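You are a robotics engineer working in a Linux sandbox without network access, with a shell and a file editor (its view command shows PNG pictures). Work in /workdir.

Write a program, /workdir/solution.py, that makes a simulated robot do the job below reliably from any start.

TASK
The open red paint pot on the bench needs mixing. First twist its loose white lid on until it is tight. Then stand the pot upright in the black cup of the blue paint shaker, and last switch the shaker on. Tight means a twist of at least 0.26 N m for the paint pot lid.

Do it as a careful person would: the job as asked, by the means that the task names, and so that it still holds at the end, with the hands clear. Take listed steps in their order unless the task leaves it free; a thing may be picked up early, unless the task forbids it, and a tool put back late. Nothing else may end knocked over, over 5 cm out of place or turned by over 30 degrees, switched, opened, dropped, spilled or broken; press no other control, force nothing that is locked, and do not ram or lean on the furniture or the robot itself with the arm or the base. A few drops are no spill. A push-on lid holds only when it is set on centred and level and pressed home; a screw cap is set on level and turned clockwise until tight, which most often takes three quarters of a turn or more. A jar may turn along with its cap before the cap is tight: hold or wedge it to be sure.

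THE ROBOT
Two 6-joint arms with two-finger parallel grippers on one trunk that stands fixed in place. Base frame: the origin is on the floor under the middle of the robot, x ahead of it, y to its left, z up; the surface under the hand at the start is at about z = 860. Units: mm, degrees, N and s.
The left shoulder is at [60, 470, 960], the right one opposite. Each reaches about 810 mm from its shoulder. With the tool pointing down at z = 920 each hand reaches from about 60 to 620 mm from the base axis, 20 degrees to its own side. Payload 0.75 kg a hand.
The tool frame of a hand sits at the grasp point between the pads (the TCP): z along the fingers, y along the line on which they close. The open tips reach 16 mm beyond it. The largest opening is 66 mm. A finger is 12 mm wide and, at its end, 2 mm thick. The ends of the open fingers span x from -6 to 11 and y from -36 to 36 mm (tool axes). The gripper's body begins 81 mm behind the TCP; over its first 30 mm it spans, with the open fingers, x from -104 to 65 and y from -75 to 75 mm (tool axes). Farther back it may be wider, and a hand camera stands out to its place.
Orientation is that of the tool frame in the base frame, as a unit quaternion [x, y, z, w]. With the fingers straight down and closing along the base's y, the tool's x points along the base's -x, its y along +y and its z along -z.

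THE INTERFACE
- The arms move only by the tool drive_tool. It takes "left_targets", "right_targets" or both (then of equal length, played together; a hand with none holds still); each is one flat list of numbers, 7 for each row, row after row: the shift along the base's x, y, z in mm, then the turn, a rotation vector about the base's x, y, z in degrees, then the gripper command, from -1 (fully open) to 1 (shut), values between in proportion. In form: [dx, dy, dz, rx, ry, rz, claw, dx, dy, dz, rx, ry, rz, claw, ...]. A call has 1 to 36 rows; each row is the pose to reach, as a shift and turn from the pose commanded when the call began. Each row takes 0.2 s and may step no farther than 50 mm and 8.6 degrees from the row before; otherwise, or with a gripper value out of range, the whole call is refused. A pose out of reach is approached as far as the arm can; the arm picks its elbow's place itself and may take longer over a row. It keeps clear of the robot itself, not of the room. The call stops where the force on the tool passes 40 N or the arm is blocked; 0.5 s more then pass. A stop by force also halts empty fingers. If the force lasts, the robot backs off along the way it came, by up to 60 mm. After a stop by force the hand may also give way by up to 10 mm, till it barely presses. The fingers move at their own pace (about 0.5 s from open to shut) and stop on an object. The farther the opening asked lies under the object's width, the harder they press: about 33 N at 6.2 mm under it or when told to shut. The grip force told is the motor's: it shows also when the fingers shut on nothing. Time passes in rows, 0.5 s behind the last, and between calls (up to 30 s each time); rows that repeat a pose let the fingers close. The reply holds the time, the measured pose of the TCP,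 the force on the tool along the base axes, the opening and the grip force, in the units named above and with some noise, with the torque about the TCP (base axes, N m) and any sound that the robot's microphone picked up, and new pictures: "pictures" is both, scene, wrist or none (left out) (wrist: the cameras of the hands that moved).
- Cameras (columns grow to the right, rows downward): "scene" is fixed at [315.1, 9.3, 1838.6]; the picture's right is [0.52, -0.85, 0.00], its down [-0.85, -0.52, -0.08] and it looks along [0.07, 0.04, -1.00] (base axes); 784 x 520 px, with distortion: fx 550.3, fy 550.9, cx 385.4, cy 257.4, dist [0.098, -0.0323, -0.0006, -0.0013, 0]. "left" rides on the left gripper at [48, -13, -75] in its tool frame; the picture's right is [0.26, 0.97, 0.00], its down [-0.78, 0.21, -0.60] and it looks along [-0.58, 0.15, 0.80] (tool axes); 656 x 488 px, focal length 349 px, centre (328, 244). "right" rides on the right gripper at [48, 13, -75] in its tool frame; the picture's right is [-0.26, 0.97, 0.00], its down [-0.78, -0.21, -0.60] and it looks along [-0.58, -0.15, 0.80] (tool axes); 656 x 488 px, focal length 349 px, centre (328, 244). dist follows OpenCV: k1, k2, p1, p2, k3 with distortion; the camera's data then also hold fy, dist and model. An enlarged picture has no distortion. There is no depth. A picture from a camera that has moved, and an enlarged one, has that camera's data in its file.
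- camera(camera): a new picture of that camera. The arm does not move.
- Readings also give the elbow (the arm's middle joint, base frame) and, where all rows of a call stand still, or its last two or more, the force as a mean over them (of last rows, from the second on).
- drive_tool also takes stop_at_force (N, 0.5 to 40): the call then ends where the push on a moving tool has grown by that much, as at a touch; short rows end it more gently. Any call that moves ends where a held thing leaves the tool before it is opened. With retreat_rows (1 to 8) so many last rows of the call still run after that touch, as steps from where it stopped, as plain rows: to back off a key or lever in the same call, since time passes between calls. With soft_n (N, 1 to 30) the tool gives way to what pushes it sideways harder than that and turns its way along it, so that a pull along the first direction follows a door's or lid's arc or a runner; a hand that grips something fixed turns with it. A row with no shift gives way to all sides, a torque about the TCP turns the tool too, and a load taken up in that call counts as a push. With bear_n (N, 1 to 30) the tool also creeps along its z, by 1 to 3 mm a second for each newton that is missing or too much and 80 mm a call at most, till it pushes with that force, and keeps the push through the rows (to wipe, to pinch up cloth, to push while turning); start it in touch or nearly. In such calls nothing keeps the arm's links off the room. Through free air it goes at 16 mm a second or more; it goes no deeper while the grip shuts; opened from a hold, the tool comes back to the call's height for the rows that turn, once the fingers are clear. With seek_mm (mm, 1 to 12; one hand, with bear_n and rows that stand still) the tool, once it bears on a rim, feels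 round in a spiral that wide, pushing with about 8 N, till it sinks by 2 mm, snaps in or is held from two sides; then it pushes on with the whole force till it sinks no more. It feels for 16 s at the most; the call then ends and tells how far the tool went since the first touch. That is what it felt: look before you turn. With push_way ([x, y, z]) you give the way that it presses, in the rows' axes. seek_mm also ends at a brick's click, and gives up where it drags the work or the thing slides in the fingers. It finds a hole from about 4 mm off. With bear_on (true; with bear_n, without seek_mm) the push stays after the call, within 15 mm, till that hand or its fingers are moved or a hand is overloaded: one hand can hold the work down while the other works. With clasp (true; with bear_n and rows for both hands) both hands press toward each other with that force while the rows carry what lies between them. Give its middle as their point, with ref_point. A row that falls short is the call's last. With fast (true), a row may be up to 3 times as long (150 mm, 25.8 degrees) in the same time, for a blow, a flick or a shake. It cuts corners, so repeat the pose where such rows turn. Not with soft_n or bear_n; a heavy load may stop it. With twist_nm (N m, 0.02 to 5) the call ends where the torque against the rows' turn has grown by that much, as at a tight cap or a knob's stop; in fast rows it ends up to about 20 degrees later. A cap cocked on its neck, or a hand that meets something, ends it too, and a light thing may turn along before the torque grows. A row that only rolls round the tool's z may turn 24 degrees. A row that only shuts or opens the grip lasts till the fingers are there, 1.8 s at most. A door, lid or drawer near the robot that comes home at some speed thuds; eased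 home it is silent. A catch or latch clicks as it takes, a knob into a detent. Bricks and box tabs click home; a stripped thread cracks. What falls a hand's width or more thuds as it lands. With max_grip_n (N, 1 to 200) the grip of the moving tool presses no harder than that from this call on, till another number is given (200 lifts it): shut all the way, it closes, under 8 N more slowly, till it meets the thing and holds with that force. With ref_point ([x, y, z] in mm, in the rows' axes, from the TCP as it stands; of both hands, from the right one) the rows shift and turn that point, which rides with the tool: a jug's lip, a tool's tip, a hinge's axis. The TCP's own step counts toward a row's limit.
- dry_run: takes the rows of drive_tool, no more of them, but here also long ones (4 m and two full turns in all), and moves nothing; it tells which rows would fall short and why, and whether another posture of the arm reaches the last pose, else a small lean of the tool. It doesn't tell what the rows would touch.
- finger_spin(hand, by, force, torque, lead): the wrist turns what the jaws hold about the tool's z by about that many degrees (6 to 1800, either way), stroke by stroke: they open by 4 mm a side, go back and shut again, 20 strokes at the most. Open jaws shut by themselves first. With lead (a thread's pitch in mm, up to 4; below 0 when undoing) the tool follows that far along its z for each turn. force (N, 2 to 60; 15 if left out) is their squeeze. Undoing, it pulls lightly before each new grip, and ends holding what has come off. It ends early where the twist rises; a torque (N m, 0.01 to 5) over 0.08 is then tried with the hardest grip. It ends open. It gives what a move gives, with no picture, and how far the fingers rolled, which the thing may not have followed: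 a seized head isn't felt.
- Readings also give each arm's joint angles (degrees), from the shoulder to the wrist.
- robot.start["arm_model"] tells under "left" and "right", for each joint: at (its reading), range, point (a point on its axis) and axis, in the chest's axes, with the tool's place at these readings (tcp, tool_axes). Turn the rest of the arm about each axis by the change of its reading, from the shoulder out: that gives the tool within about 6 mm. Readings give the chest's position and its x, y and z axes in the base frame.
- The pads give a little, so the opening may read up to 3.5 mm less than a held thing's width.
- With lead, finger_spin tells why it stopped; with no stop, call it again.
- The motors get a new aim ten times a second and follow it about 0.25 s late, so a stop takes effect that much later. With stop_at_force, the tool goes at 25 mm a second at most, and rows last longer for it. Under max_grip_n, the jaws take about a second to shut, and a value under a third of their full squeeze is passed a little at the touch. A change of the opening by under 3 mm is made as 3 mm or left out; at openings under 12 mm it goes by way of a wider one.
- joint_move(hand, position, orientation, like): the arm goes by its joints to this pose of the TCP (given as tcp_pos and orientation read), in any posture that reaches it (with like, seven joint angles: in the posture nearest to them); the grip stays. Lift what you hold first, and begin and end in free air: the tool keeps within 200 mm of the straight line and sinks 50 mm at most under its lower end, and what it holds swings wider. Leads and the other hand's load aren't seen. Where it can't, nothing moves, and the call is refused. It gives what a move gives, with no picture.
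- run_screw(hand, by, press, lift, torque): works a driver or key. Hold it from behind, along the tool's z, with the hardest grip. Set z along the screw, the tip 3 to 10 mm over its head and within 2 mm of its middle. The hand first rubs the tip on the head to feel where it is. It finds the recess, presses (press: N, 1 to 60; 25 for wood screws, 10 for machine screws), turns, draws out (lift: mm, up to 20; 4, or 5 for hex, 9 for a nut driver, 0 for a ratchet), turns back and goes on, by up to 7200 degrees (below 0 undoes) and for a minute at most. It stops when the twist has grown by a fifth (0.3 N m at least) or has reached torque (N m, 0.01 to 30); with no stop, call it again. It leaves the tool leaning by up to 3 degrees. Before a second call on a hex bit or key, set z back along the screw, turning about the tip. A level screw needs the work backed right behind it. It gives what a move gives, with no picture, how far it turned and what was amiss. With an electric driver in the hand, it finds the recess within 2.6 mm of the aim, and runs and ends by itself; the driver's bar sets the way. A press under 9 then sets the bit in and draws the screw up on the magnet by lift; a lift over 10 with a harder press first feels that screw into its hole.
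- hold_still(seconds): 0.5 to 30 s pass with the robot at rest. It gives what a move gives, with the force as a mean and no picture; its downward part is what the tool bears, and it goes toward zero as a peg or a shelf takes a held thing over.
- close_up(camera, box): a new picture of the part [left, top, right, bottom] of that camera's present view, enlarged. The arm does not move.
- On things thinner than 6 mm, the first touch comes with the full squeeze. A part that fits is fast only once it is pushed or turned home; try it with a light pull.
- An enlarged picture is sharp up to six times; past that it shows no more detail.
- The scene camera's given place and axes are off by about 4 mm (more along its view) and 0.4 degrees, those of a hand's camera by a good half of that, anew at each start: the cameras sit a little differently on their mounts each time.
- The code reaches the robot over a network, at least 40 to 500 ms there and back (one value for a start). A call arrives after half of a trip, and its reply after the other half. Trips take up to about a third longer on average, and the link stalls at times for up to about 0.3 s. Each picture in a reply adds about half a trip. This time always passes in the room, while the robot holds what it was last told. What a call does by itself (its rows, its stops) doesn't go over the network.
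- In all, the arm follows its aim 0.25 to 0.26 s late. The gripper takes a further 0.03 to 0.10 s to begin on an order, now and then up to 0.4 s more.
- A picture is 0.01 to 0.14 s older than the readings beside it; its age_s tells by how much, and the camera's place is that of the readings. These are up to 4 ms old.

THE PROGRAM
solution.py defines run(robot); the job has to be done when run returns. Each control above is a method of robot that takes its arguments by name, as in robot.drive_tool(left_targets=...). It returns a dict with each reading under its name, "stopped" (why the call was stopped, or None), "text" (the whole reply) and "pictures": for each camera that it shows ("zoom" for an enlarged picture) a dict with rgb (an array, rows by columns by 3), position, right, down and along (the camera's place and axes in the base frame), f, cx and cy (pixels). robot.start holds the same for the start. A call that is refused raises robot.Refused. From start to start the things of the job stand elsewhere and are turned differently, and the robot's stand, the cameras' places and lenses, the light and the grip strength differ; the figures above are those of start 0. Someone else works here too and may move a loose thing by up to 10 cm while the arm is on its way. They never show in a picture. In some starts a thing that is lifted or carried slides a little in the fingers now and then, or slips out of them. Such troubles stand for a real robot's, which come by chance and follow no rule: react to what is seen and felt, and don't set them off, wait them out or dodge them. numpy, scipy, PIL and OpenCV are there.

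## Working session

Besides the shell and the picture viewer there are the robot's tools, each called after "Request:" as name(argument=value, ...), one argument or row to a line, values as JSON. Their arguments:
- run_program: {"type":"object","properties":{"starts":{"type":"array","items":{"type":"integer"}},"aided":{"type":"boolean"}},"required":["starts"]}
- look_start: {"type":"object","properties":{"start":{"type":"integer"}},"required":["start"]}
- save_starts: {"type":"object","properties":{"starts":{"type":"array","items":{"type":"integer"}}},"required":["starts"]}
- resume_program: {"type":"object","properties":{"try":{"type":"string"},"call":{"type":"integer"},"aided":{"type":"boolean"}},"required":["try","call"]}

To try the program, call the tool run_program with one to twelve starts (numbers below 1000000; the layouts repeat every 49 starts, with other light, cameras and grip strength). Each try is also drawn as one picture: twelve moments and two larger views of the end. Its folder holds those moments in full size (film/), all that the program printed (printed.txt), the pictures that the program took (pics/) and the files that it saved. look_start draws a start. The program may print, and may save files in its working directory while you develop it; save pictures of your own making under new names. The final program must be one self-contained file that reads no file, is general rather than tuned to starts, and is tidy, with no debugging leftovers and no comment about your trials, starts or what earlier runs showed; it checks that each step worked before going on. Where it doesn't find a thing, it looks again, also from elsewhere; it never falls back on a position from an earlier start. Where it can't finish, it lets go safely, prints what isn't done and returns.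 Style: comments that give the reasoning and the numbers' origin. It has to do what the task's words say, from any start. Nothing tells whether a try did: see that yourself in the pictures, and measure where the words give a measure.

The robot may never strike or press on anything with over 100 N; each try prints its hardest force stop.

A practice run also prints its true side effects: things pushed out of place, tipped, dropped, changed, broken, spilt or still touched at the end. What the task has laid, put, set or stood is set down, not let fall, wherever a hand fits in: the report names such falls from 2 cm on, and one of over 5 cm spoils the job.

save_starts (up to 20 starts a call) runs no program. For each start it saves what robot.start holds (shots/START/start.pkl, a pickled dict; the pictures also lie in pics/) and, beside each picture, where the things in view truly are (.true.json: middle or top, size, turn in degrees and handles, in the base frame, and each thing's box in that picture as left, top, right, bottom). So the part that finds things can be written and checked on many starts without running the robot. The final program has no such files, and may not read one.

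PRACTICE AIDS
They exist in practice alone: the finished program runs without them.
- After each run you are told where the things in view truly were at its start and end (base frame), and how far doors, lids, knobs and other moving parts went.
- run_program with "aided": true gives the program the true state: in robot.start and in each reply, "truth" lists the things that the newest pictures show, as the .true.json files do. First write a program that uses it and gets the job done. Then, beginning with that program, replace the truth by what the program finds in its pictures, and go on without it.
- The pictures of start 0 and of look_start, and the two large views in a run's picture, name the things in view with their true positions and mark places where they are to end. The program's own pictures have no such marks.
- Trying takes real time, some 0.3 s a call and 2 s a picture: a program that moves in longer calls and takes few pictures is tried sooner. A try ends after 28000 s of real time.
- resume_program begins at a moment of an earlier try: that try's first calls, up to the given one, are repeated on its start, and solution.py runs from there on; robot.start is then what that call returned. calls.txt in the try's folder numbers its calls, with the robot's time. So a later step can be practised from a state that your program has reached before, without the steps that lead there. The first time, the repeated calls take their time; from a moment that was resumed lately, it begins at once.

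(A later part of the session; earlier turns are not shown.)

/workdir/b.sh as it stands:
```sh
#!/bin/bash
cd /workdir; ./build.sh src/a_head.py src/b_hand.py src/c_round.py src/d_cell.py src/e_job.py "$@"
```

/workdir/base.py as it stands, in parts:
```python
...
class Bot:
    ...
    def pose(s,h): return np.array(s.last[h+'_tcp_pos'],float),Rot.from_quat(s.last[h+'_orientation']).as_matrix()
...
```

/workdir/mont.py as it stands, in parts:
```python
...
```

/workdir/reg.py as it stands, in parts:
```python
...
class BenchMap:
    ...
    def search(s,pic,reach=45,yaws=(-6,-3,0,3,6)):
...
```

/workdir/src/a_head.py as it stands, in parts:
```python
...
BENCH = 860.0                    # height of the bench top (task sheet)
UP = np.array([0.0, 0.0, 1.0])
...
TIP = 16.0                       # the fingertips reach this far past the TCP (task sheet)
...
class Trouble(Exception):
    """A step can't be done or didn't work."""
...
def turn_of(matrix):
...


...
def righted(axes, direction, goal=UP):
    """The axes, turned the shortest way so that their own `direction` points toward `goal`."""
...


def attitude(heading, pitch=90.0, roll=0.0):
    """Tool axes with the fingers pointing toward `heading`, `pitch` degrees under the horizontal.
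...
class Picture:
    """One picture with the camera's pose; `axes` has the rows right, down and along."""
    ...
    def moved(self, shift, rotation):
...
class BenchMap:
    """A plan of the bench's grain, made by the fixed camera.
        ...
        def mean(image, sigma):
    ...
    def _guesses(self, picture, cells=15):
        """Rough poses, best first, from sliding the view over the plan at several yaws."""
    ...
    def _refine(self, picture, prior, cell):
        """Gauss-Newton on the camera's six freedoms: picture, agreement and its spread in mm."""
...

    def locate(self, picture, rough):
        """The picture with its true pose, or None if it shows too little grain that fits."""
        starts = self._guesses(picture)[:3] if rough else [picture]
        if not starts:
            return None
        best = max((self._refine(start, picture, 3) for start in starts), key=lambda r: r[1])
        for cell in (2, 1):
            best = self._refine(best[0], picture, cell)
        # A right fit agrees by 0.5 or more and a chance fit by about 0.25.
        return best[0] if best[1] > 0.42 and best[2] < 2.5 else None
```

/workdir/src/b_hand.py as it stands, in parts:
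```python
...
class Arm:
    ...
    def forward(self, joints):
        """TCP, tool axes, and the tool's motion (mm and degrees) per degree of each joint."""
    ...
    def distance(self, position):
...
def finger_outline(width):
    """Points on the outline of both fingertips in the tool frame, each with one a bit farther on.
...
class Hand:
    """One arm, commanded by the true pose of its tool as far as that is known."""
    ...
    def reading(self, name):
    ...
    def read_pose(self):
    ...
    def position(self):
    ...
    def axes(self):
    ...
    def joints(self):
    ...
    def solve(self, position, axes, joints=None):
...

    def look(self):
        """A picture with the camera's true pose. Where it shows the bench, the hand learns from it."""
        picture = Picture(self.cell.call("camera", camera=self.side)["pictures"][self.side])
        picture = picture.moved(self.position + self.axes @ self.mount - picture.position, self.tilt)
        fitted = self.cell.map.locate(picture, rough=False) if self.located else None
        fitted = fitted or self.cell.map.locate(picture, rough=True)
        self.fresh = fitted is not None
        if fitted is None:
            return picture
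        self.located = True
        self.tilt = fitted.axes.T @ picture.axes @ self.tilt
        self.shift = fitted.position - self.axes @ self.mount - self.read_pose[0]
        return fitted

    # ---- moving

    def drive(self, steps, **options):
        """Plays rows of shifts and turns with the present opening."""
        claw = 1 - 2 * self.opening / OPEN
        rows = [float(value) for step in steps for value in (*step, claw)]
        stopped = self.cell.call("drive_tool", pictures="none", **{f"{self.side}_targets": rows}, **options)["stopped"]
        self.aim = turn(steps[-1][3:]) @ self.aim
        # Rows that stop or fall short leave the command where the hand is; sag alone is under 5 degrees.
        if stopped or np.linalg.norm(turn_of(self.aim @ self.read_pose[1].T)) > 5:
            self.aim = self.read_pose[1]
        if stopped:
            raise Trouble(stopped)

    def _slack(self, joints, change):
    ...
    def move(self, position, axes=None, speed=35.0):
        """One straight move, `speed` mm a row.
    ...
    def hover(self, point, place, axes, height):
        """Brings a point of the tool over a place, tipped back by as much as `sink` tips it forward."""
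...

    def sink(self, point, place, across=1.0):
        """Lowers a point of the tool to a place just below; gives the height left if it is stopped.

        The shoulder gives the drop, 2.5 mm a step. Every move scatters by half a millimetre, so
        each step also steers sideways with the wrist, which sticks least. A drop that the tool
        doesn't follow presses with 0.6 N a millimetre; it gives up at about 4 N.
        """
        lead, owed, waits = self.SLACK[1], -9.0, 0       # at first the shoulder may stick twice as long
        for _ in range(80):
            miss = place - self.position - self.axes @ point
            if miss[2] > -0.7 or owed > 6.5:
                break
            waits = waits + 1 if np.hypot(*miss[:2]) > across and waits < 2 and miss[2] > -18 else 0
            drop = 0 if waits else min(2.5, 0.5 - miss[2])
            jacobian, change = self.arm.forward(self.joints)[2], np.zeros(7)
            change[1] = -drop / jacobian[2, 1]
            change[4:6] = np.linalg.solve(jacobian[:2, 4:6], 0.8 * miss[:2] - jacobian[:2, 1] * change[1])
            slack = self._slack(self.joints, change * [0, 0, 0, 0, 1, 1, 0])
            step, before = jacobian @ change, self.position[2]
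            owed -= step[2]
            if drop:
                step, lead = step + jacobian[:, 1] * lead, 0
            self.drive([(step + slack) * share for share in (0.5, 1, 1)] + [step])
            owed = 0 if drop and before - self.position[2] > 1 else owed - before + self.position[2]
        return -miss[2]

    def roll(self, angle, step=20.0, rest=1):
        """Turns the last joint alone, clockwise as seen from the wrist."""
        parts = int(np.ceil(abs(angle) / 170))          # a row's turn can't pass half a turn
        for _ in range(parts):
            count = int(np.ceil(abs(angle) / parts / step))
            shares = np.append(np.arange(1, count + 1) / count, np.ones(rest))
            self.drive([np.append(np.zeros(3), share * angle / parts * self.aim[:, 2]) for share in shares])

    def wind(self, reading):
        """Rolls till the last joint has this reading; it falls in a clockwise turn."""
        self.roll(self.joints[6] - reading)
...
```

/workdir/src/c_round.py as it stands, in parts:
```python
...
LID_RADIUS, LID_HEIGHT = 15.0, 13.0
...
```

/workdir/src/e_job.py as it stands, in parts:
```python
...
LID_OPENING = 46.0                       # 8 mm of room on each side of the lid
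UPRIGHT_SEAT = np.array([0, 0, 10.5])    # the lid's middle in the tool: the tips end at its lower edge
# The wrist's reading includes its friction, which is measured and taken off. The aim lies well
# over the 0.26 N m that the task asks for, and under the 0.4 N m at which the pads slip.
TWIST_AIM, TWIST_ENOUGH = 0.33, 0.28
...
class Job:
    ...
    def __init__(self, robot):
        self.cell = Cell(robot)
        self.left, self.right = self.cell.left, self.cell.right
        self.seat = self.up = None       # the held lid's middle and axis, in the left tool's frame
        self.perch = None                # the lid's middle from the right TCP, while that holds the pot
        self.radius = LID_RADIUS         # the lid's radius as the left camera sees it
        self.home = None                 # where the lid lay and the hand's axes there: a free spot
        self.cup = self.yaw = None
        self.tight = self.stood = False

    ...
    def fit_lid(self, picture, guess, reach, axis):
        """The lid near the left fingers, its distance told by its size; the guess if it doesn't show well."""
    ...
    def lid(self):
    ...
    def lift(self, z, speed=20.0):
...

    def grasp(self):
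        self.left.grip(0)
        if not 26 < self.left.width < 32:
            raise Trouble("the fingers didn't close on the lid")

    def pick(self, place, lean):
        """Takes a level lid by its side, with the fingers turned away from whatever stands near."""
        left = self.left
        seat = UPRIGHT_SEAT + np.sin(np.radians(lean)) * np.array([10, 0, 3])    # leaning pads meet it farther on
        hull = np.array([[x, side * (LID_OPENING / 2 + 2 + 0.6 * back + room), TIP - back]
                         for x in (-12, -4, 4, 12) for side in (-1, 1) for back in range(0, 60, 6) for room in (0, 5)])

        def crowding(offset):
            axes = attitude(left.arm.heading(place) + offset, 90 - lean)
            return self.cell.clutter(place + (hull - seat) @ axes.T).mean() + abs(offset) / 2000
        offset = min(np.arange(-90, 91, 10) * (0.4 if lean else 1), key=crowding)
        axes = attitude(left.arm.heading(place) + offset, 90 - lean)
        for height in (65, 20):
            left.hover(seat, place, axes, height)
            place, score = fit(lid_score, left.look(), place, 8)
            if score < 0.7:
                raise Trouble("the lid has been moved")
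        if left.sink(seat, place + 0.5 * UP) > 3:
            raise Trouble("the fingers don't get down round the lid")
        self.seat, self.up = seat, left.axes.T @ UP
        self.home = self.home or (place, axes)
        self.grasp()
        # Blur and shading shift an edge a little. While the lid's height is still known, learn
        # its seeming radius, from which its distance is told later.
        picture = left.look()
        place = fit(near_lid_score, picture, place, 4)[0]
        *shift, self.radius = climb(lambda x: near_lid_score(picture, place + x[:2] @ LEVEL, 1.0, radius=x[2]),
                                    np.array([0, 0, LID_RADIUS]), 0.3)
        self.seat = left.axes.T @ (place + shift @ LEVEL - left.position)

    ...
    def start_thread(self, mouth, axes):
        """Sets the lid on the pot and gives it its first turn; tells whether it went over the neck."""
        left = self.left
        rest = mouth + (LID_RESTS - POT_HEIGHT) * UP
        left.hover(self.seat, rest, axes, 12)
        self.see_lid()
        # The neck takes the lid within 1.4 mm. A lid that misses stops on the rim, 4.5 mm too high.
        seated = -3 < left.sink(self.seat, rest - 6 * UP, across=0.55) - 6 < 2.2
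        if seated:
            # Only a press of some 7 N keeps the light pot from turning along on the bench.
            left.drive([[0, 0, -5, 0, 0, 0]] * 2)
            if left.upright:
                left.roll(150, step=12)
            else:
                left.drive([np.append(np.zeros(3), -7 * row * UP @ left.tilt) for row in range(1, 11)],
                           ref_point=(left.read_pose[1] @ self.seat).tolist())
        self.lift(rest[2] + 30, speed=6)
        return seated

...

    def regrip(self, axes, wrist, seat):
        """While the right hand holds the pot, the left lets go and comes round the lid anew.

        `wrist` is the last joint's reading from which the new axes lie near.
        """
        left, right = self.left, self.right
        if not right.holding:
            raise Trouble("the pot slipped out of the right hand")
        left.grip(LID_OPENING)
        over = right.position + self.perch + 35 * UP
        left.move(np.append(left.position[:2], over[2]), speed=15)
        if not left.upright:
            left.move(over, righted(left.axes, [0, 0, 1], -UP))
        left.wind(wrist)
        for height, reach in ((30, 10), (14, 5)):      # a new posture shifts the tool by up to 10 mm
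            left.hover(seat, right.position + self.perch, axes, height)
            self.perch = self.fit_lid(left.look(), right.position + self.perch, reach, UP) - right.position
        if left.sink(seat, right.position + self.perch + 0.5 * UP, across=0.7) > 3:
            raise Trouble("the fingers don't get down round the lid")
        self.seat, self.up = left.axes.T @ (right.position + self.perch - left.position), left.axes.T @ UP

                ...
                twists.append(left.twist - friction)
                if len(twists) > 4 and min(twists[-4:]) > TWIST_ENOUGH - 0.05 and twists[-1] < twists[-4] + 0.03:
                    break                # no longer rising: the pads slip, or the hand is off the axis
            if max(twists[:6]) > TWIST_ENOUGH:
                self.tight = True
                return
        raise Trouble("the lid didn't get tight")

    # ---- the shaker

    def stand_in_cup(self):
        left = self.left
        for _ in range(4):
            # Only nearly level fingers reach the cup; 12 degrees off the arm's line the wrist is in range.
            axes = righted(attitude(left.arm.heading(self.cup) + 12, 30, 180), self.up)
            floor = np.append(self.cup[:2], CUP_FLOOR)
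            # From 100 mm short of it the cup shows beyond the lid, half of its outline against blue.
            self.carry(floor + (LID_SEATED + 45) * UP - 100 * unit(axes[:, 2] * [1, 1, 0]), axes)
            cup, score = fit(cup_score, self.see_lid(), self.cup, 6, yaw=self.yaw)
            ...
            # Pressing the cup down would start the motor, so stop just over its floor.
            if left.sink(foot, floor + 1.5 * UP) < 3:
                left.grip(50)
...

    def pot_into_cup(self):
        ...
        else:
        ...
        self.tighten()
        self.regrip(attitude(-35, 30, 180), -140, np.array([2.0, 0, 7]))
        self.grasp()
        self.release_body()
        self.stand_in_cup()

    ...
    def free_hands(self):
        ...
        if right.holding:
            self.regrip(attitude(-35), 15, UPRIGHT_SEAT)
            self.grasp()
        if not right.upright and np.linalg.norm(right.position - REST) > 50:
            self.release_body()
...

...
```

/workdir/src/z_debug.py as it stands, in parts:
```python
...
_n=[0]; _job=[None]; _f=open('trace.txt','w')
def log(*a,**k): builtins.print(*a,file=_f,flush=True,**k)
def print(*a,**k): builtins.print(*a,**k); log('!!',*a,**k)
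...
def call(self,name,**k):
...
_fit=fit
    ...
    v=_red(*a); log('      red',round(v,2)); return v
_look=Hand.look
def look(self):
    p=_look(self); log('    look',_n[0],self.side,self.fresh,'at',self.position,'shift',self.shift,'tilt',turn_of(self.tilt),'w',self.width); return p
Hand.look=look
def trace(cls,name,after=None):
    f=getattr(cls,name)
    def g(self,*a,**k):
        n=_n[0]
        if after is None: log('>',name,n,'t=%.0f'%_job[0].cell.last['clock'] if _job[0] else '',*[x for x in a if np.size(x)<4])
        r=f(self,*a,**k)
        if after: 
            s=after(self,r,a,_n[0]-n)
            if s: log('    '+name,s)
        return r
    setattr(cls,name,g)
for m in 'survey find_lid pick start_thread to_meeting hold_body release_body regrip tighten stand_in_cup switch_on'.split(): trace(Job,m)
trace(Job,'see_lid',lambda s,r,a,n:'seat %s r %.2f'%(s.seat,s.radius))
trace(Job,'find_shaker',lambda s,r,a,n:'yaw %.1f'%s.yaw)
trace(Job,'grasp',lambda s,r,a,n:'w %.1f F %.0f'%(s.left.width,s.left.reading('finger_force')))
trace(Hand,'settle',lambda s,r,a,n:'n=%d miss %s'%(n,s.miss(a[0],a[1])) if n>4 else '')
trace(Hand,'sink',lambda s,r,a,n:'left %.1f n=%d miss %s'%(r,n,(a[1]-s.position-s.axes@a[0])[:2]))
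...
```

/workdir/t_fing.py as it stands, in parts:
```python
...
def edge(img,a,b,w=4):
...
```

```bash
cd /workdir && python3 - <<'EOF'
p='src/b_hand.py'; s=open(p).read()
a=s.index('    def sink(self'); b=s.index('    def roll(self')
new='''    def sink(self, point, place, across=1.0):
        """Lowers a point of the tool to a place just below; gives the height left if it is stopped.

        The shoulder gives the drop, a third of a degree a step. Every move scatters by half a
        millimetre, so each step also steers sideways with the wrist, which sticks least.
        """
        # What the shoulder is told and doesn't do, presses; this many degrees make about 4.5 N.
        limit = self.arm.distance(place) / 480
        lead, owed, sunk, waits = self.SLACK[1], -1.3 * limit, 0.0, 0      # it sticks longest at first
        for _ in range(80):
            miss = place - self.position - self.axes @ point
            if miss[2] > -0.7 or owed > limit:
                break
            waits = waits + 1 if np.hypot(*miss[:2]) > across and waits < 2 and miss[2] > -18 else 0
            jacobian, change = self.arm.forward(self.joints)[2], np.zeros(7)
            change[1] = 0 if waits else min(0.33, (miss[2] - 0.5) / jacobian[2, 1])
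            change[4:6] = np.linalg.solve(jacobian[:2, 4:6], 0.8 * miss[:2] - jacobian[:2, 1] * change[1])
            slack = self._slack(self.joints, change * [0, 0, 0, 0, 1, 1, 0])
            step = jacobian @ change
            expected = self.position[2] + step[2]
            if not waits:
                step, lead = step + jacobian[:, 1] * lead, 0
            self.drive([(step + slack) * share for share in (0.5, 1, 1)] + [step])
            done = change[1] + (self.position[2] - expected) / jacobian[2, 1]
            sunk += done
            owed = 0 if done > 0.13 and sunk > 0.4 and not waits else owed + change[1] - done
        if not lead:
            self.swing(-self.SLACK[1] - max(owed, 0))
        return -miss[2]

    def swing(self, angle):
        """Tells the shoulder alone to go down by this angle."""
        step = self.arm.forward(self.joints)[2][:, 1] * angle
        self.drive([step / 2, step])

'''
s=s[:a]+new+s[b:]
a=s.index('    def look(self'); b=s.index('    # ---- moving')
new='''    def glance(self):
        """A picture with the camera's pose as far as it is known."""
        picture = Picture(self.cell.call("camera", camera=self.side)["pictures"][self.side])
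        return picture.moved(self.position + self.axes @ self.mount - picture.position, self.tilt)

    def look(self):
        """A picture with the camera's true pose. Where it shows the bench, the hand learns from it."""
        picture = self.glance()
        fitted = self.cell.map.locate(picture, self.read_pose[0] + self.read_pose[1] @ self.mount, self.located)
        if fitted is None:
            return picture
        self.located = True
        self.tilt = fitted.axes.T @ picture.axes @ self.tilt
        self.shift = fitted.position - self.axes @ self.mount - self.read_pose[0]
        return fitted

    def touched(self, z):
        """Learns from the fingertips' touch at the height z how far they are from the camera.

        The pictures give the camera's direction from the tips well, but its distance only to 3 mm.
        """
        tips = self.position + finger_outline(self.width)[0] @ self.axes.T
        ray = self.axes @ (TIP * UP - self.mount)
        error = ray * (z - tips[:, 2].min()) / ray[2]
        self.mount, self.shift = self.mount - self.axes.T @ error, self.shift + error

'''
s=s[:a]+new+s[b:]
open(p,'w').write(s)

p='src/a_head.py'; s=open(p).read()
a=s.index('    def locate(self')
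new='''    def _fit(self, picture, starts):
        best = max((self._refine(start, picture, 3) for start in starts), key=lambda r: r[1])
        for cell in (2, 1):
            best = self._refine(best[0], picture, cell)
        return best

    def locate(self, picture, read_place, close):
        """The picture with its true pose, or None if it shows too little grain that fits.

        `close` tells that the pose it comes with has been corrected before.
        """
        fits = [self._fit(picture, [picture])] if close else []
        # A right fit agrees by 0.5 or more and a chance fit by about 0.25.
        if not fits or fits[0][1] < 0.5:
            fits += [self._fit(picture, starts) for starts in [self._guesses(picture)[:3]] if starts]
        fits = [(fitted, agreement) for fitted, agreement, spread in fits
                if agreement > 0.42 and spread < 2.5 and np.linalg.norm(fitted.position - read_place) < 20]
        return max(fits, key=lambda f: f[1])[0] if fits else None
'''
s=s[:a]+new
open(p,'w').write(s)

p='src/e_job.py'; s=open(p).read()
s=s.replace('''UPRIGHT_SEAT = np.array([0, 0, 10.5])    # the lid's middle in the tool: the tips end at its lower edge
''','''# The lid's middle in the left tool's frame, for the twist and for the cup. The tips stay 4 mm over
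# its lower edge: on the pot's shoulder they would jam, which feels just like a tight lid.
UPRIGHT_SEAT, SLANTED_SEAT = np.array([0, 0, 13.5]), np.array([0, 0, 8.5])
''')
s=s.replace('''        self.radius = LID_RADIUS         # the lid's radius as the left camera sees it
''','''        self.radius = LID_RADIUS         # the lid's radius as the left camera sees it
        self.width = None                # and its width as the left fingers feel it
''')
a=s.index('    def grasp(self'); b=s.index('    def pick(self')
s=s[:a]+s[b:]
s=s.replace('''        seat = UPRIGHT_SEAT + np.sin(np.radians(lean)) * np.array([10, 0, 3])    # leaning pads meet it farther on
''','''        on_bench = place[2] < BENCH + LID_HEIGHT
        # Leaning pads meet the lid farther along x. On the bench the tips go down to its lower edge.
        seat = UPRIGHT_SEAT - 4 * on_bench * UP + np.sin(np.radians(lean)) * np.array([10, 0, 4])
''')
a=s.index('        if left.sink(seat, place + 0.5 * UP) > 3:'); b=s.index("        # Blur and shading shift")
s=s[:a]+'''        beyond = 7 * on_bench
        height = left.sink(seat, place - beyond * UP) - beyond
        if abs(height) > 5.5:
            raise Trouble("the fingers don't get down round the lid")
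        if on_bench:
            left.touched(BENCH)
        self.seat, self.up = seat, left.axes.T @ UP
        self.home = self.home or (place, axes)
        left.grip(0)
        if not 26 < left.width < 32:
            raise Trouble("the fingers didn't close on the lid")
        if on_bench:
            self.width = left.width
'''+s[b:]
s=s.replace('''            left.drive([[0, 0, -5, 0, 0, 0]] * 2)
''','''            left.swing(2.2)
''')
s=s.replace('''        self.lift(rest[2] + 30, speed=6)
''','''            left.swing(-2.2)
        self.lift(rest[2] + 30, speed=6)
''')
a=s.index('    def regrip(self'); b=s.index('    # ---- the shaker')
s=s[:a]+'''    def open_over_lid(self, wrist):
        """The left hand lets go of the pot, which the right one holds, and winds its last joint."""
        left, right = self.left, self.right
        if not right.holding:
            raise Trouble("the pot slipped out of the right hand")
        left.grip(LID_OPENING)
        over = right.position + self.perch + 35 * UP
        left.move(np.append(left.position[:2], over[2]), speed=15)
        if not left.upright:
            left.move(over, righted(left.axes, UP, -UP))
        left.wind(wrist)

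    def regrip(self, axes, seat, leeway=1.0):
        """Takes the lid anew. The pot is 2 mm wider, so the fingers' opening tells if they are too low."""
        left, right = self.left, self.right
        for attempt in range(4):
            # The camera sees little of the bench here; only the lid's place from the hand matters.
            for height, reach in ((30, 10), (14, 5))[attempt > 0:]:      # a new posture shifts it by 10 mm
                left.hover(seat, right.position + self.perch, axes, height)
                self.perch = self.fit_lid(left.glance(), right.position + self.perch, reach, UP) - right.position
            if left.sink(seat, right.position + self.perch + attempt * UP, across=0.7) < 3:
                self.seat, self.up = left.axes.T @ (right.position + self.perch - left.position), left.axes.T @ UP
                left.grip(0)
                if abs(left.width - self.width) < leeway:
                    return
                left.grip(LID_OPENING)
            left.move(left.position + 14 * UP, speed=15)
        raise Trouble("the left hand didn't get the lid")

    def tighten(self):
        """Turns the lid till it resists hard, and then does so at once under a fresh grip too.

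        A wrist that has drifted off the lid's axis also meets resistance; a fresh grip ends that.
        """
        left = self.left
        for _ in range(6):
            self.open_over_lid(56)
            twists = []
            for _ in range(3):
                left.roll(2, rest=2)
                twists.append(left.twist)
            friction = np.clip(np.mean(twists), 0.03, 0.1)
            self.regrip(attitude(0), UPRIGHT_SEAT)       # across the right fingers, so the pot can't swivel
            twists = []
            while left.joints[6] > -160 and max(twists, default=0) < TWIST_AIM and left.width > self.width - 2:
                # Once it seats, the twist grows by 0.02 N m a degree.
                left.roll(12 if len(twists) > 3 and twists[-1] < 0.13 else 4, rest=3)
                twists.append(left.twist - friction)
                if len(twists) > 3 and min(twists[-4:]) > TWIST_ENOUGH - 0.05 and twists[-1] < twists[-4] + 0.03:
                    break                # no longer rising: the pads slip, or the hand is off the axis
            if max(twists[:2], default=0) > 0.2 and max(twists[:5]) > TWIST_ENOUGH:
                self.tight = True
                return
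        raise Trouble("the lid didn't get tight")

'''+s[b:]
s=s.replace('''        self.regrip(attitude(-35, 30, 180), -140, np.array([2.0, 0, 7]))
        self.grasp()
''','''        self.open_over_lid(-140)
        self.regrip(attitude(-35, 30, 180), SLANTED_SEAT)
''')
s=s.replace('''            self.regrip(attitude(-35), 15, UPRIGHT_SEAT)
            self.grasp()
''','''            self.open_over_lid(50)
            self.regrip(attitude(0), UPRIGHT_SEAT, leeway=5)
''')
s=s.replace("if left.sink(foot, floor + 1.5 * UP) < 3:","if left.sink(foot, floor + 3 * UP) < 4:")
open(p,'w').write(s)

p='src/z_debug.py'; s=open(p).read()
a=s.index('_look=Hand.look'); b=s.index('def trace(')
s=s[:a]+'''_look=Hand.look
_fits=[]
_bfit=BenchMap._fit
def bfit(self,p,st):
    r=_bfit(self,p,st); _fits.append('(%.2f %.1f)'%r[1:]); return r
BenchMap._fit=bfit
def look(self):
    _fits.clear(); s=self.shift
    p=_look(self); log('    look',_n[0],self.side,*_fits,'' if s is not self.shift else 'STALE','at',self.position,'shift',self.shift,'tilt',turn_of(self.tilt),'w',self.width); return p
Hand.look=look
_grip=Hand.grip
def grip(self,o,**k):
    _grip(self,o,**k)
    if o==0: log('    grip',self.side,self.width,'F',self.reading('finger_force'),'at',self.position)
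Hand.grip=grip
_touched=Hand.touched
def touched(self,z):
    m=self.mount; _touched(self,z); log('    touched',self.mount-m)
Hand.touched=touched
'''+s[b:]
s=s.replace("trace(Job,'grasp',lambda s,r,a,n:'w %.1f F %.0f'%(s.left.width,s.left.reading('finger_force')))\n","")
open(p,'w').write(s)
EOF
grep -n "def finger_outline" -A14 src/b_hand.py | head -20
```

```text
53:def finger_outline(width):
54-    """Points on the outline of both fingertips in the tool frame, each with one a bit farther on.
55-
56-    A tip's end spans x from -1 to 9.5 mm; the two edges that run back from it were triangulated.
57-    """
58-    points, ahead = [], []
59-    for side in (-1, 1):
60-        near, far = np.array([[9.5, side * width / 2, TIP], [-1.0, side * width / 2, TIP]])
61-        corners = [near + [2.1, side * 9.6, -15], near, far, far + [-5.3, side * 1.3, -15]][::-side]
62-        for a, b in zip(corners, corners[1:]):
63-            share = np.linspace(0.15, 0.85, 8)[:, None]
64-            points.append(a + (b - a) * share)
65-            ahead.append(a + (b - a) * (share + 0.05))
66-    return np.vstack(points), np.vstack(ahead)
67-
```

```bash
cd /workdir && python3 - <<'EOF'
p='src/b_hand.py'; s=open(p).read()
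s=s.replace('''sag alone is under 5 degrees.
        if stopped or np.linalg.norm(turn_of(self.aim @ self.read_pose[1].T)) > 5:''','''sag and a press make 4 degrees.
        if stopped or np.linalg.norm(turn_of(self.aim @ self.read_pose[1].T)) > 6:''')
open(p,'w').write(s)
p='src/e_job.py'; s=open(p).read()
s=s.replace("        self.width = None                # and its width as the left fingers feel it","        self.width = 2 * LID_RADIUS - 1.5    # and its width as the left fingers feel it; the pads give")
open(p,'w').write(s)
EOF
./b.sh src/z_debug.py
cat > rep.py <<'EOF'
import sys,re,glob
for d in sorted(sum((glob.glob(f'/workdir/runs/{a}*') for a in sys.argv[1:]),[])):
    L=open(d+'/trace.txt').read().split('\n'); print('==',d.split('/')[-1])
    out=[]; rel=[]
    for l in L:
        if 'truth [' in l:
            t=eval(l[l.index('truth [')+6:]); pots=[x for x in t if x[0]=='pot']; lids=[x for x in t if x[0]=='pot lid']
            if pots and lids:
                p,q=max(pots,key=lambda x:x[1][2]),max(lids,key=lambda x:x[1][2]); r=((p[2]-q[2])%360,q[1][2]-p[1][2],p[3])
                if r[1]<45 and (not rel or abs(r[0]-rel[-1][0])>2 or r[2]>4): rel.append(r); out.append('{%d dz%d t%d}'%r)
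        m=re.findall(r'\(-?\d+ (-?0\.\d\d)\)',l) if l.startswith('(') else []
        if m: out.append('T['+' '.join(x.replace('0.','.') for x in m)+']')
        m=re.search(r'> (\w+) (\d+)',l)
        if m and m[1] not in('tighten','release_body','find_lid'): out.append('\n '*(m[1] in('pick','to_meeting','stand_in_cup'))+m[1].upper()[:6]+m[2])
        m=re.search(r'sink left (\S+) n=(\d+)',l)
        if m: out.append('sink%s/%s'%(m[1],m[2]))
        m=re.search(r'grip (\w)\w+ (\S+) F',l)
        if m: out.append('g%s%s'%(m[1],m[2]))
        m=re.search(r'touched \[(.*)\]',l)
        if m: out.append('touch'+m[1].split()[-1])
        m=re.search(r'look \d+ (\w)\w+ (.*?) at',l)
        if m and ('STALE' in m[2] or m[2].count('(')>1): out.append('look'+m[1]+m[2].replace(' ','_'))
        m=re.search(r'fit (\w+)_score.* (\S+)$',l)
        if m and float(m[2])<(0.35 if m[1]=='cup' else 0.7): out.append('%s=%s'%(m[1],m[2]))
        m=re.search(r'settle n=(\d+)',l)
        if m and int(m[1])>6: out.append('settle'+m[1])
        if '!!' in l: out.append('\n '+l[l.index('!!'):][:110])
        m=re.search(r"\[\d+ \w+\] (.*)",l)
        if m: out.append(m[1][:70])
    print(' '.join(out))
EOF
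```

```text
(no output)
```

Request:
run_program(
  starts=[3,31,1],
  aided=true,
)

```text
start 3: the program ran to its end; ended at 277 s after 218 calls; force stops 0; side effects: none; picture: runs/032_start3/film.png
truly, at the start (base frame, mm): paint pot middle [412.0, 218.0, 882.0], turned -71.0 degrees; paint shaker cup seat top [658.0, 80.0, 930.0], turned -90.0 degrees; paint shaker mode switch middle [580.0, 52.0, 887.0], turned to -0.0 degrees (shut 0.0, open 40.0); unpainted cat figure middle [400.0, -70.0, 892.0], turned -80.0 degrees; paint pot lid middle [415.0, 107.0, 903.0], turned -60.0 degrees; unpainted owl figure middle [430.0, 350.0, 894.0], turned -90.0 degrees; paint pot middle [415.0, 107.0, 882.0], turned -60.0 degrees; paint pot lid middle [480.0, 197.0, 903.0], turned -85.0 degrees; paint pot middle [480.0, 197.0, 882.0], turned -85.0 degrees; paint pot lid middle [500.0, 250.0, 866.0], turned 180.0 degrees; plinth middle [420.0, 500.0, 871.0], turned -90.0 degrees; ultrasonic cleaner start key middle [596.0, 245.0, 902.0], slid to -0.0 (shut 0.0, open 3.0); plinth middle [420.0, 580.0, 871.0], turned -90.0 degrees; paint shaker cup middle [658.0, 80.0, 933.0], slid to -0.0 (shut 0.0, open 4.0); paint shaker middle [650.0, 80.0, 890.0], turned -90.0 degrees
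truly, at the end (base frame, mm): paint pot middle [658.0, 77.0, 952.0], turned 104.0 degrees; paint shaker cup seat top [658.0, 80.0, 930.0], turned -90.0 degrees; paint shaker mode switch middle [579.0, 52.0, 899.0], turned to 39.8 degrees (shut 0.0, open 40.0); unpainted cat figure middle [400.0, -70.0, 892.0], turned -80.0 degrees; unpainted owl figure middle [430.0, 350.0, 894.0], turned -90.0 degrees; plinth middle [420.0, 500.0, 871.0], turned -90.0 degrees; bench drill feed lever middle [601.0, 514.0, 1182.0], turned to -0.0 degrees (shut 0.0, open 60.0); bench drill power switch middle [585.0, 570.0, 1094.0], turned to -0.0 degrees (shut 0.0, open 40.0); plinth middle [420.0, 580.0, 871.0], turned -90.0 degrees; paint pot lid middle [415.0, 107.0, 903.0], turned -60.0 degrees; spray booth turntable middle [610.0, -261.0, 880.0], turned to 0.0 degrees (shut 0.0, open 360.0); paint pot middle [415.0, 107.0, 882.0], turned -60.0 degrees; bench drill quill middle [630.0, 570.0, 1027.0], slid to 0.0 (shut 0.0, open 56.0); bench drill chuck middle [630.0, 570.0, 992.0], turned to -0.0 degrees (shut 0.0, open 360.0); filament spool middle [430.0, 735.0, 883.0], turned -40.0 degrees
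truly, parts that move: paint shaker mode switch turns from 0 (shut) to 40 (open) degrees: -0 at the start, -0 to 39.8 on the way, 39.8 at the end; ultrasonic cleaner start key slides from 0 (shut) to 3 (open) mm: -0 at the start, -0 to -0 on the way, -0 at the end; paint shaker cup slides from 0 (shut) to 4 (open) mm: -0 at the start, -0 to 0.1 on the way, 0.1 at the end; spray booth turntable turns from 0 (shut) to 360 (open) degrees: 0 at the start, 0 to 0 on the way, 0 at the end; paint shaker shaft slides from -3 (shut) to 3 (open) mm: 0 at the start, -3 to 1.3 on the way, -3 at the end; figure bench second top drawer slides from 0 (shut) to 400 (open) mm: 0 at the start, 0 to 0 on the way, 0 at the end; spray booth fan switch turns from 0 (shut) to 40 (open) degrees: -0 at the start, -0 to -0 on the way, -0 at the end; bench drill quill slides from 0 (shut) to 56 (open) mm: 0 at the start, 0 to 0 on the way, 0 at the end
Done: the lid is tight, the pot stands in the cup and the shaker runs.

start 31: the program ran to its end; ended at 342 s after 243 calls; force stops 0; side effects: none; picture: runs/032_start31/film.png
truly, at the start (base frame, mm): paint pot middle [549.0, 180.0, 882.0], turned 70.0 degrees; paint shaker cup seat top [658.0, 30.0, 930.0], turned -90.0 degrees; paint shaker mode switch middle [580.0, 2.0, 887.0], turned to -0.0 degrees (shut 0.0, open 40.0); unpainted cat figure middle [400.0, -120.0, 892.0], turned -80.0 degrees; unpainted owl figure middle [430.0, 300.0, 894.0], turned -90.0 degrees; paint pot lid middle [464.0, -10.0, 903.0], turned -60.0 degrees; paint pot middle [464.0, -10.0, 882.0], turned -60.0 degrees; paint pot lid middle [500.0, 200.0, 866.0], turned 180.0 degrees; paint pot lid middle [529.0, 80.0, 903.0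], turned -85.0 degrees; paint pot middle [529.0, 80.0, 882.0], turned -85.0 degrees; ultrasonic cleaner start key middle [596.0, 195.0, 902.0], slid to -0.0 (shut 0.0, open 3.0); plinth middle [420.0, 450.0, 871.0], turned -90.0 degrees; paint shaker cup middle [658.0, 30.0, 933.0], slid to -0.0 (shut 0.0, open 4.0); paint shaker middle [650.0, 30.0, 890.0], turned -90.0 degrees; cleaner tank middle [715.0, 250.0, 955.0], turned -180.0 degrees; plinth middle [420.0, 530.0, 871.0], turned -90.0 degrees
truly, at the end (base frame, mm): paint pot middle [657.0, 26.0, 952.0], turned 103.0 degrees; paint shaker cup seat top [658.0, 29.0, 930.0], turned -90.0 degrees; paint shaker mode switch middle [579.0, 3.0, 899.0], turned to 39.9 degrees (shut 0.0, open 40.0); unpainted cat figure middle [400.0, -120.0, 892.0], turned -80.0 degrees; paint pot lid middle [464.0, -10.0, 903.0], turned -60.0 degrees; plinth middle [420.0, 450.0, 871.0], turned -90.0 degrees; paint pot middle [464.0, -10.0, 882.0], turned -60.0 degrees; bench drill power switch middle [585.0, 520.0, 1094.0], turned to -0.0 degrees (shut 0.0, open 40.0); plinth middle [420.0, 530.0, 871.0], turned -90.0 degrees; unpainted owl figure middle [430.0, 300.0, 894.0], turned -90.0 degrees; filament spool middle [430.0, 685.0, 883.0], turned -40.0 degrees; bench drill quill middle [630.0, 520.0, 1027.0], slid to 0.0 (shut 0.0, open 56.0); bench drill chuck middle [630.0, 520.0, 992.0], turned to -0.0 degrees (shut 0.0, open 360.0); paint pot lid middle [529.0, 80.0, 903.0], turned -85.0 degrees; paint pot middle [529.0, 80.0, 882.0], turned -85.0 degrees
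truly, parts that move: paint shaker mode switch turns from 0 (shut) to 40 (open) degrees: -0 at the start, -0 to 40 on the way, 39.9 at the end; ultrasonic cleaner start key slides from 0 (shut) to 3 (open) mm: -0 at the start, -0 to -0 on the way, -0 at the end; paint shaker cup slides from 0 (shut) to 4 (open) mm: -0 at the start, -0 to 3 on the way, -0 at the end; spray booth turntable turns from 0 (shut) to 360 (open) degrees: 0 at the start, 0 to 0 on the way, 0 at the end; paint shaker shaft slides from -3 (shut) to 3 (open) mm: 0 at the start, -2.9 to 3 on the way, -2.9 at the end; spray booth fan switch turns from 0 (shut) to 40 (open) degrees: -0 at the start, -0 to -0 on the way, -0 at the end; bench drill quill slides from 0 (shut) to 56 (open) mm: 0 at the start, 0 to 0 on the way, 0 at the end; bench drill chuck turns from 0 (shut) to 360 (open) degrees: -0 at the start, -0 to -0 on the way, -0 at the end
Done: the lid is tight, the pot stands in the cup and the shaker runs.

start 1: the program ran to its end; ended at 287 s after 231 calls; force stops 0; side effects: paint/cap is still touched; picture: runs/032_start1/film.png
truly, at the start (base frame, mm): paint pot middle [453.0, 355.0, 882.0], turned 159.0 degrees; paint shaker cup seat top [608.0, 30.0, 930.0], turned -90.0 degrees; paint shaker mode switch middle [530.0, 2.0, 887.0], turned to -0.0 degrees (shut 0.0, open 40.0); unpainted owl figure middle [380.0, 300.0, 894.0], turned -90.0 degrees; paint pot lid middle [365.0, 186.0, 903.0], turned -60.0 degrees; paint pot lid middle [430.0, 276.0, 903.0], turned -85.0 degrees; paint pot middle [365.0, 186.0, 882.0], turned -60.0 degrees; paint pot middle [430.0, 276.0, 882.0], turned -85.0 degrees; paint pot lid middle [450.0, 200.0, 866.0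], turned 180.0 degrees; spray booth fan switch middle [435.0, -495.0, 896.0], turned to -0.0 degrees (shut 0.0, open 40.0); plinth middle [370.0, 450.0, 871.0], turned -90.0 degrees; sponge middle [350.0, -580.0, 876.0]; bench drill feed lever middle [551.0, 464.0, 1182.0], turned to -0.0 degrees (shut 0.0, open 60.0); ultrasonic cleaner start key middle [546.0, 195.0, 902.0], slid to -0.0 (shut 0.0, open 3.0); bench drill power switch middle [535.0, 520.0, 1094.0], turned to -0.0 degrees (shut 0.0, open 40.0); plinth middle [370.0, 530.0, 871.0], turned -90.0 degrees
truly, at the end (base frame, mm): paint pot middle [331.0, 142.0, 1057.0], turned -54.0 degrees; paint shaker cup seat top [608.0, 30.0, 930.0], turned -90.0 degrees; paint shaker mode switch middle [530.0, 2.0, 887.0], turned to -0.0 degrees (shut 0.0, open 40.0); paint pot lid middle [332.0, 143.0, 1078.0], turned 69.0 degrees; paint pot lid middle [365.0, 186.0, 903.0], turned -60.0 degrees; paint pot middle [365.0, 186.0, 882.0], turned -60.0 degrees; paint pot lid middle [430.0, 276.0, 903.0], turned -85.0 degrees; unpainted owl figure middle [380.0, 300.0, 894.0], turned -90.0 degrees; unpainted cat figure middle [350.0, -120.0, 892.0], turned -80.0 degrees; paint pot middle [430.0, 276.0, 882.0], turned -85.0 degrees; ultrasonic cleaner start key middle [546.0, 195.0, 902.0], slid to -0.0 (shut 0.0, open 3.0); paint shaker cup middle [608.0, 30.0, 933.0], slid to -0.0 (shut 0.0, open 4.0); paint shaker middle [600.0, 30.0, 890.0], turned -90.0 degrees; plinth middle [370.0, 450.0, 871.0], turned -90.0 degrees; cleaner tank middle [665.0, 250.0, 955.0], turned -180.0 degrees; spray booth turntable middle [560.0, -311.0, 880.0], turned to 0.0 degrees (shut 0.0, open 360.0)
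truly, parts that move: paint shaker mode switch turns from 0 (shut) to 40 (open) degrees: -0 at the start, -0 to -0 on the way, -0 at the end; spray booth fan switch turns from 0 (shut) to 40 (open) degrees: -0 at the start, -0 to -0 on the way, -0 at the end; bench drill feed lever turns from 0 (shut) to 60 (open) degrees: -0 at the start, -0 to -0 on the way, -0 at the end; ultrasonic cleaner start key slides from 0 (shut) to 3 (open) mm: -0 at the start, -0 to -0 on the way, -0 at the end; bench drill power switch turns from 0 (shut) to 40 (open) degrees: -0 at the start, -0 to -0 on the way, -0 at the end; bench drill quill slides from 0 (shut) to 56 (open) mm: 0 at the start, 0 to 0 on the way, 0 at the end; bench drill chuck turns from 0 (shut) to 360 (open) degrees: -0 at the start, -0 to -0 on the way, -0 at the end; bench drill bit slides from 0 (shut) to 14 (open) mm: -0 at the start, -0 to -0 on the way, -0 at the end
Trouble: the pot didn't go into the cup.
Trouble: the pot isn't under the lid.
Trouble: the pot isn't under the lid.
Trouble: the pot isn't under the lid.
Trouble: the pot isn't under the lid.
Trouble: the pot isn't under the lid.
Trouble: the pot isn't under the lid.
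Trouble: the pot isn't under the lid.
Trouble: the pot isn't under the lid.
Trouble: the pot isn't under the lid.
Trouble: the pot isn't under the lid.
Trouble: the pot isn't under the lid.
Trouble: the pot isn't under the lid.
Not done: standing the pot in the cup, switching on
```

```bash
cd /workdir && python3 rep.py 032
```

```text
== 032_start1
SURVEY0 {0 dz21 t0} lid=0.36 
 PICK14 sink7.3/13 touch0.1 gl28.5 lookl(0.49_1.4)_(0.49_1.4)_ START_38 {337 dz37 t0} sink5.0/26 {125 dz23 t1} lookl(0.44_1.7)_(0.35_1.8)_ mouth=0.16 
 TO_MEE72 HOLD_B76 gr30.1 T[.04 .06 .07] REGRIP91 sink0.3/11 gl28.5 T[.04 .07 .11 .15 .06 .07 .06 .12 .13 .14 .27 .34 .38 .38 .45 .06 .08 .10] REGRIP128 {236 dz21 t5} {236 dz21 t5} sink0.7/12 gl28.8 T[.50] REGRIP150 {238 dz21 t5} {238 dz21 t5} sink0.3/7 gl29.1 
 STAND_167 lookl(0.69_0.7)_STALE cup=-0.01 lookl(0.70_0.8)_STALE cup=-0.02 lookl(0.70_0.7)_STALE cup=-0.01 lookl(0.68_0.7)_STALE cup=-0.01 
 !! Trouble: the pot didn't go into the cup. 
 TO_MEE207 
 !! Trouble: the pot isn't under the lid. 
 TO_MEE209 
 !! Trouble: the pot isn't under the lid. 
 TO_MEE211 
 !! Trouble: the pot isn't under the lid. 
 TO_MEE213 
 !! Trouble: the pot isn't under the lid. 
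 TO_MEE215 
 !! Trouble: the pot isn't under the lid. 
 TO_MEE217 
 !! Trouble: the pot isn't under the lid. 
 TO_MEE219 
 !! Trouble: the pot isn't under the lid. 
 TO_MEE221 
 !! Trouble: the pot isn't under the lid. 
 TO_MEE223 
 !! Trouble: the pot isn't under the lid. 
 TO_MEE225 
 !! Trouble: the pot isn't under the lid. 
 TO_MEE227 
 !! Trouble: the pot isn't under the lid. 
 TO_MEE229 
 !! Trouble: the pot isn't under the lid. 
 !! Not done: standing the pot in the cup, switching on
== 032_start3
SURVEY0 
 PICK12 sink7.5/12 touch-0.2 gl28.5 START_35 {93 dz38 t0} sink5.4/18 {240 dz22 t1} lookl(0.45_2.6)_(0.45_2.6)_STALE mouth=0.21 
 TO_MEE61 HOLD_B65 gr30.6 T[.04 .00 .01] REGRIP81 sink0.3/8 gl28.5 T[.06 .10 .05 .12 .08 .11 .10 .09 .04 .04 .15 .38 .03 .04 .02] REGRIP114 {350 dz21 t1} sink0.1/8 gl28.3 T[.44] REGRIP134 sink0.4/9 gl28.3 
 STAND_153 sink0.5/5 SURVEY165 SWITCH182 settle8 gl11.8 ['heard: click'] SURVEY205 
 !! Done: the lid is tight, the pot stands in the cup and the shaker runs.
== 032_start31
SURVEY0 
 PICK12 lookl(0.49_1.4)_(0.49_1.4)_ lookl(0.45_1.5)_(0.45_1.5)_ sink9.2/13 touch-3.1 gl28.3 lookl(0.38_1.8)_(0.38_1.8)_STALE near_lid=0.66 mouth=0.65 START_36 {219 dz40 t0} near_lid=0.68 sink6.4/15 {282 dz23 t4} lookl(0.23_2.6)_(0.18_2.7)_STALE mouth=0.35 
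 TO_MEE63 HOLD_B66 gr29.0 T[.05 .06 .05] REGRIP85 sink0.1/9 gl28.5 T[.12 .10 .08 .08 .05 .10 .11 .14 .11 .07 .09 .05 .11 .11 .05 .05 .04 .11 .34 .44 -.00 .07 .02] REGRIP128 {119 dz21 t1} sink-1.4/10 gl28.3 T[.52] REGRIP149 sink0.1/8 gl28.6 
 STAND_167 lookl(0.42_4.6)_(0.45_4.5)_STALE sink-3.7/18 SURVEY194 SWITCH211 gl12.5 ['heard: click'] SURVEY230 
 !! Done: the lid is tight, the pot stands in the cup and the shaker runs.
```

```bash
cd /workdir && grep -v "^  *truth \[\]" runs/032_start1/trace.txt | cut -c1-200 | sed -n '5,62p' | grep "look\|truth\|> \|cup_sc" ; grep -A14 "stand_in_cup" runs/032_start31/trace.txt | cut -c1-200
```

```text
        truth [('pot lid', [365.0, 186.0, 903.0], -60.0, 0), ('pot', [365.0, 186.0, 882.0], -60.0, 0)]
    look 12 left (0.74 0.6)  at [375.3 188.2 989.4] shift [11.2 -7.7 -1.1] tilt [ 2.  -3.8 -4.4] w 45.9
        truth [('pot lid', [450.0, 200.0, 866.0], 180.0, 0)]
    look 14 left (0.67 0.8)  at [ 457.2  197.5 1000.3] shift [ 9.8 -7.5 -2.3] tilt [ 2.6 -3.6 -3.7] w 45.9
> pick 14 t=18 [458.5 196.2 866.5] 0.0
        truth [('pot lid', [450.0, 200.0, 866.0], 180.0, 0)]
    look 17 left (0.54 0.9)  at [456.2 196.2 942.1] shift [ 8.7 -8.6 -0.3] tilt [ 2.9 -3.5 -4.6] w 45.9
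        truth [('pot lid', [450.0, 200.0, 866.0], 180.0, 0)]
    look 20 left (0.51 1.2)  at [457.5 197.6 895.1] shift [ 8.4 -8.  -1.5] tilt [ 2.6 -3.5 -5. ] w 45.9
        truth [('pot lid', [452.0, 199.0, 867.0], 180.0, 1)]
    look 35 left (0.49 1.4) (0.49 1.4)  at [460.2 195.3 876.6] shift [ 8.7 -8.2 -1.3] tilt [ 2.2 -3.2 -5.2] w 28.5
        truth [('pot', [453.0, 355.0, 882.0], 159.0, 0), ('pot lid', [464.0, 350.0, 959.0], -177.0, 2)]
    look 38 left (0.63 1.9)  at [473.9 345.4 967.6] shift [10.3 -5.  -1.7] tilt [ 3.4 -2.8 -4.5] w 28.5
> start_thread 38 t=50 [462.4 350.5 904. ]
        truth [('pot', [453.0, 355.0, 882.0], 159.0, 0), ('pot lid', [451.0, 354.0, 919.0], -178.0, 1)]
    look 40 left (0.61 1.6)  at [460.5 348.6 928.1] shift [10.4 -6.  -1.2] tilt [ 3.6 -2.7 -5.1] w 28.5
        truth [('pot', [440.0, 357.0, 934.0], 157.0, 1), ('pot lid', [440.0, 357.0, 957.0], 32.0, 1)]
    look 72 left (0.44 1.7) (0.35 1.8)  at [449.8 351.6 965. ] shift [10.  -4.6 -1.7] tilt [ 3.3 -2.9 -4.7] w 28.2
> to_meeting 72 t=98
        truth [('pot', [332.0, 137.0, 1066.0], -54.0, 4), ('pot lid', [331.0, 138.0, 1088.0], -179.0, 4)]
    look 76 left (0.73 1.2)  at [ 340.   135.9 1096.8] shift [10.7 -7.9 -1. ] tilt [ 1.5 -4.  -2.8] w 28.2
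> hold_body 76 t=107
        truth [('pot', [332.0, 137.0, 1066.0], -54.0, 4), ('pot lid', [331.0, 138.0, 1088.0], -179.0, 4)]
    look 80 right (0.69 2.1)  at [ 316.4   28.1 1045.8] shift [-4.1  3.3 -8. ] tilt [-1.9 -0.5  1.2] w 66.0
        truth [('pot', [332.0, 137.0, 1066.0], -54.0, 4), ('pot lid', [331.0, 138.0, 1088.0], -179.0, 4)]
    look 83 right (0.69 1.8)  at [ 327.9   78.3 1052.6] shift [-6.4  3.8 -9.3] tilt [-1.8 -1.2  1. ] w 66.0
> tighten 85 t=120
(54 0.04)(52 0.06)(50 0.07)> regrip 91 t=128 [ 0.   0.  13.5]
        truth [('pot', [332.0, 138.0, 1067.0], -54.0, 4), ('pot lid', [331.0, 139.0, 1089.0], -179.0, 4)]
        truth [('pot', [332.0, 138.0, 1067.0], -54.0, 4), ('pot lid', [331.0, 139.0, 1089.0], -179.0, 4)]
(48 0.04)(44 0.07)(40 0.11)(36 0.15)(24 0.06)(12 0.07)(0 0.06)(-10 0.12)(-23 0.13)(-35 0.14)(-46 0.27)(-50 0.34)(-54 0.38)(-58 0.38)(-61 0.45)(54 0.06)(52 0.08)(50 0.10)> regrip 128 t=178 [ 0.   0.  1
        truth [('pot', [332.0, 138.0, 1066.0], -55.0, 5), ('pot lid', [333.0, 140.0, 1087.0], 69.0, 5)]
> stand_in_cup 167 t=247
        truth [('pot', [566.0, 70.0, 988.0], 102.0, 1), ('pot lid', [566.0, 70.0, 1009.0], -18.0, 1), ('pot lid', [529.0, 80.0, 903.0], -85.0, 0), ('pot', [529.0, 80.0, 882.0], -85.0, 0)]
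    look 169 left (0.52 0.9)  at [ 561.9   74.4 1013.3] shift [ 2.8  1.  -0.1] tilt [-0.6  0.6  0.4] w 28.6
      fit near_lid_score [ 566.8   73.2 1012.9] d [-2.2  1.7  3.8] 0.79
    see_lid seat [ 2.3 -1.   4.3] r 15.00
      fit cup_score [660.1  31.3 937. ] d [-0.8  0.5  0. ] 0.45
        truth [('pot', [662.0, 27.0, 975.0], 103.0, 3), ('pot lid', [660.0, 27.0, 996.0], -17.0, 3)]
    look 174 left (0.42 4.6) (0.45 4.5) STALE at [655.2  32.  999.3] shift [ 2.8  1.  -0.1] tilt [-0.6  0.6  0.4] w 28.6
      fit near_lid_score [662.5  28.7 995.7] d [ 2.3 -2.2 -3.5] 0.86
    see_lid seat [ 0.7 -0.1  8.7] r 15.00
      fit foot_score [663.9  29.2 953. ] d [0.2 1.3 0. ] 0.97
    sink left -3.7 n=18 miss [1.1 0.3]
> survey 194 t=287
      fit cup_score [660.9  30.9 937. ] d [-0.2  0.1  0. ] 0.92
    find_shaker yaw 0.5
```

```bash
cd /workdir && grep -A3 "regrip 150" runs/032_start1/trace.txt | cut -c1-150; python3 mont.py 3 440 $(ls runs/032_start31/pics/*left.png | tail -4 | head -2) $(ls runs/032_start1/pics/*left.png | tail -14 | head -1) $(ls runs/032_start3/pics/*left.png | tail -4 | head -2) $(ls runs/032_start1/pics/*left.png | tail -1)
```

```text
(49 0.50)> regrip 150 t=207 [0.  0.  8.5]
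        truth [('pot', [333.0, 138.0, 1065.0], -55.0, 5), ('pot lid', [333.0, 139.0, 1086.0], 67.0, 5)]
      fit near_lid_score [ 354.1  144.2 1076.6] d [11.2  6.9 -8.6] 0.99
        truth [('pot', [333.0, 138.0, 1065.0], -55.0, 5), ('pot lid', [333.0, 139.0, 1086.0], 67.0, 5)]
```

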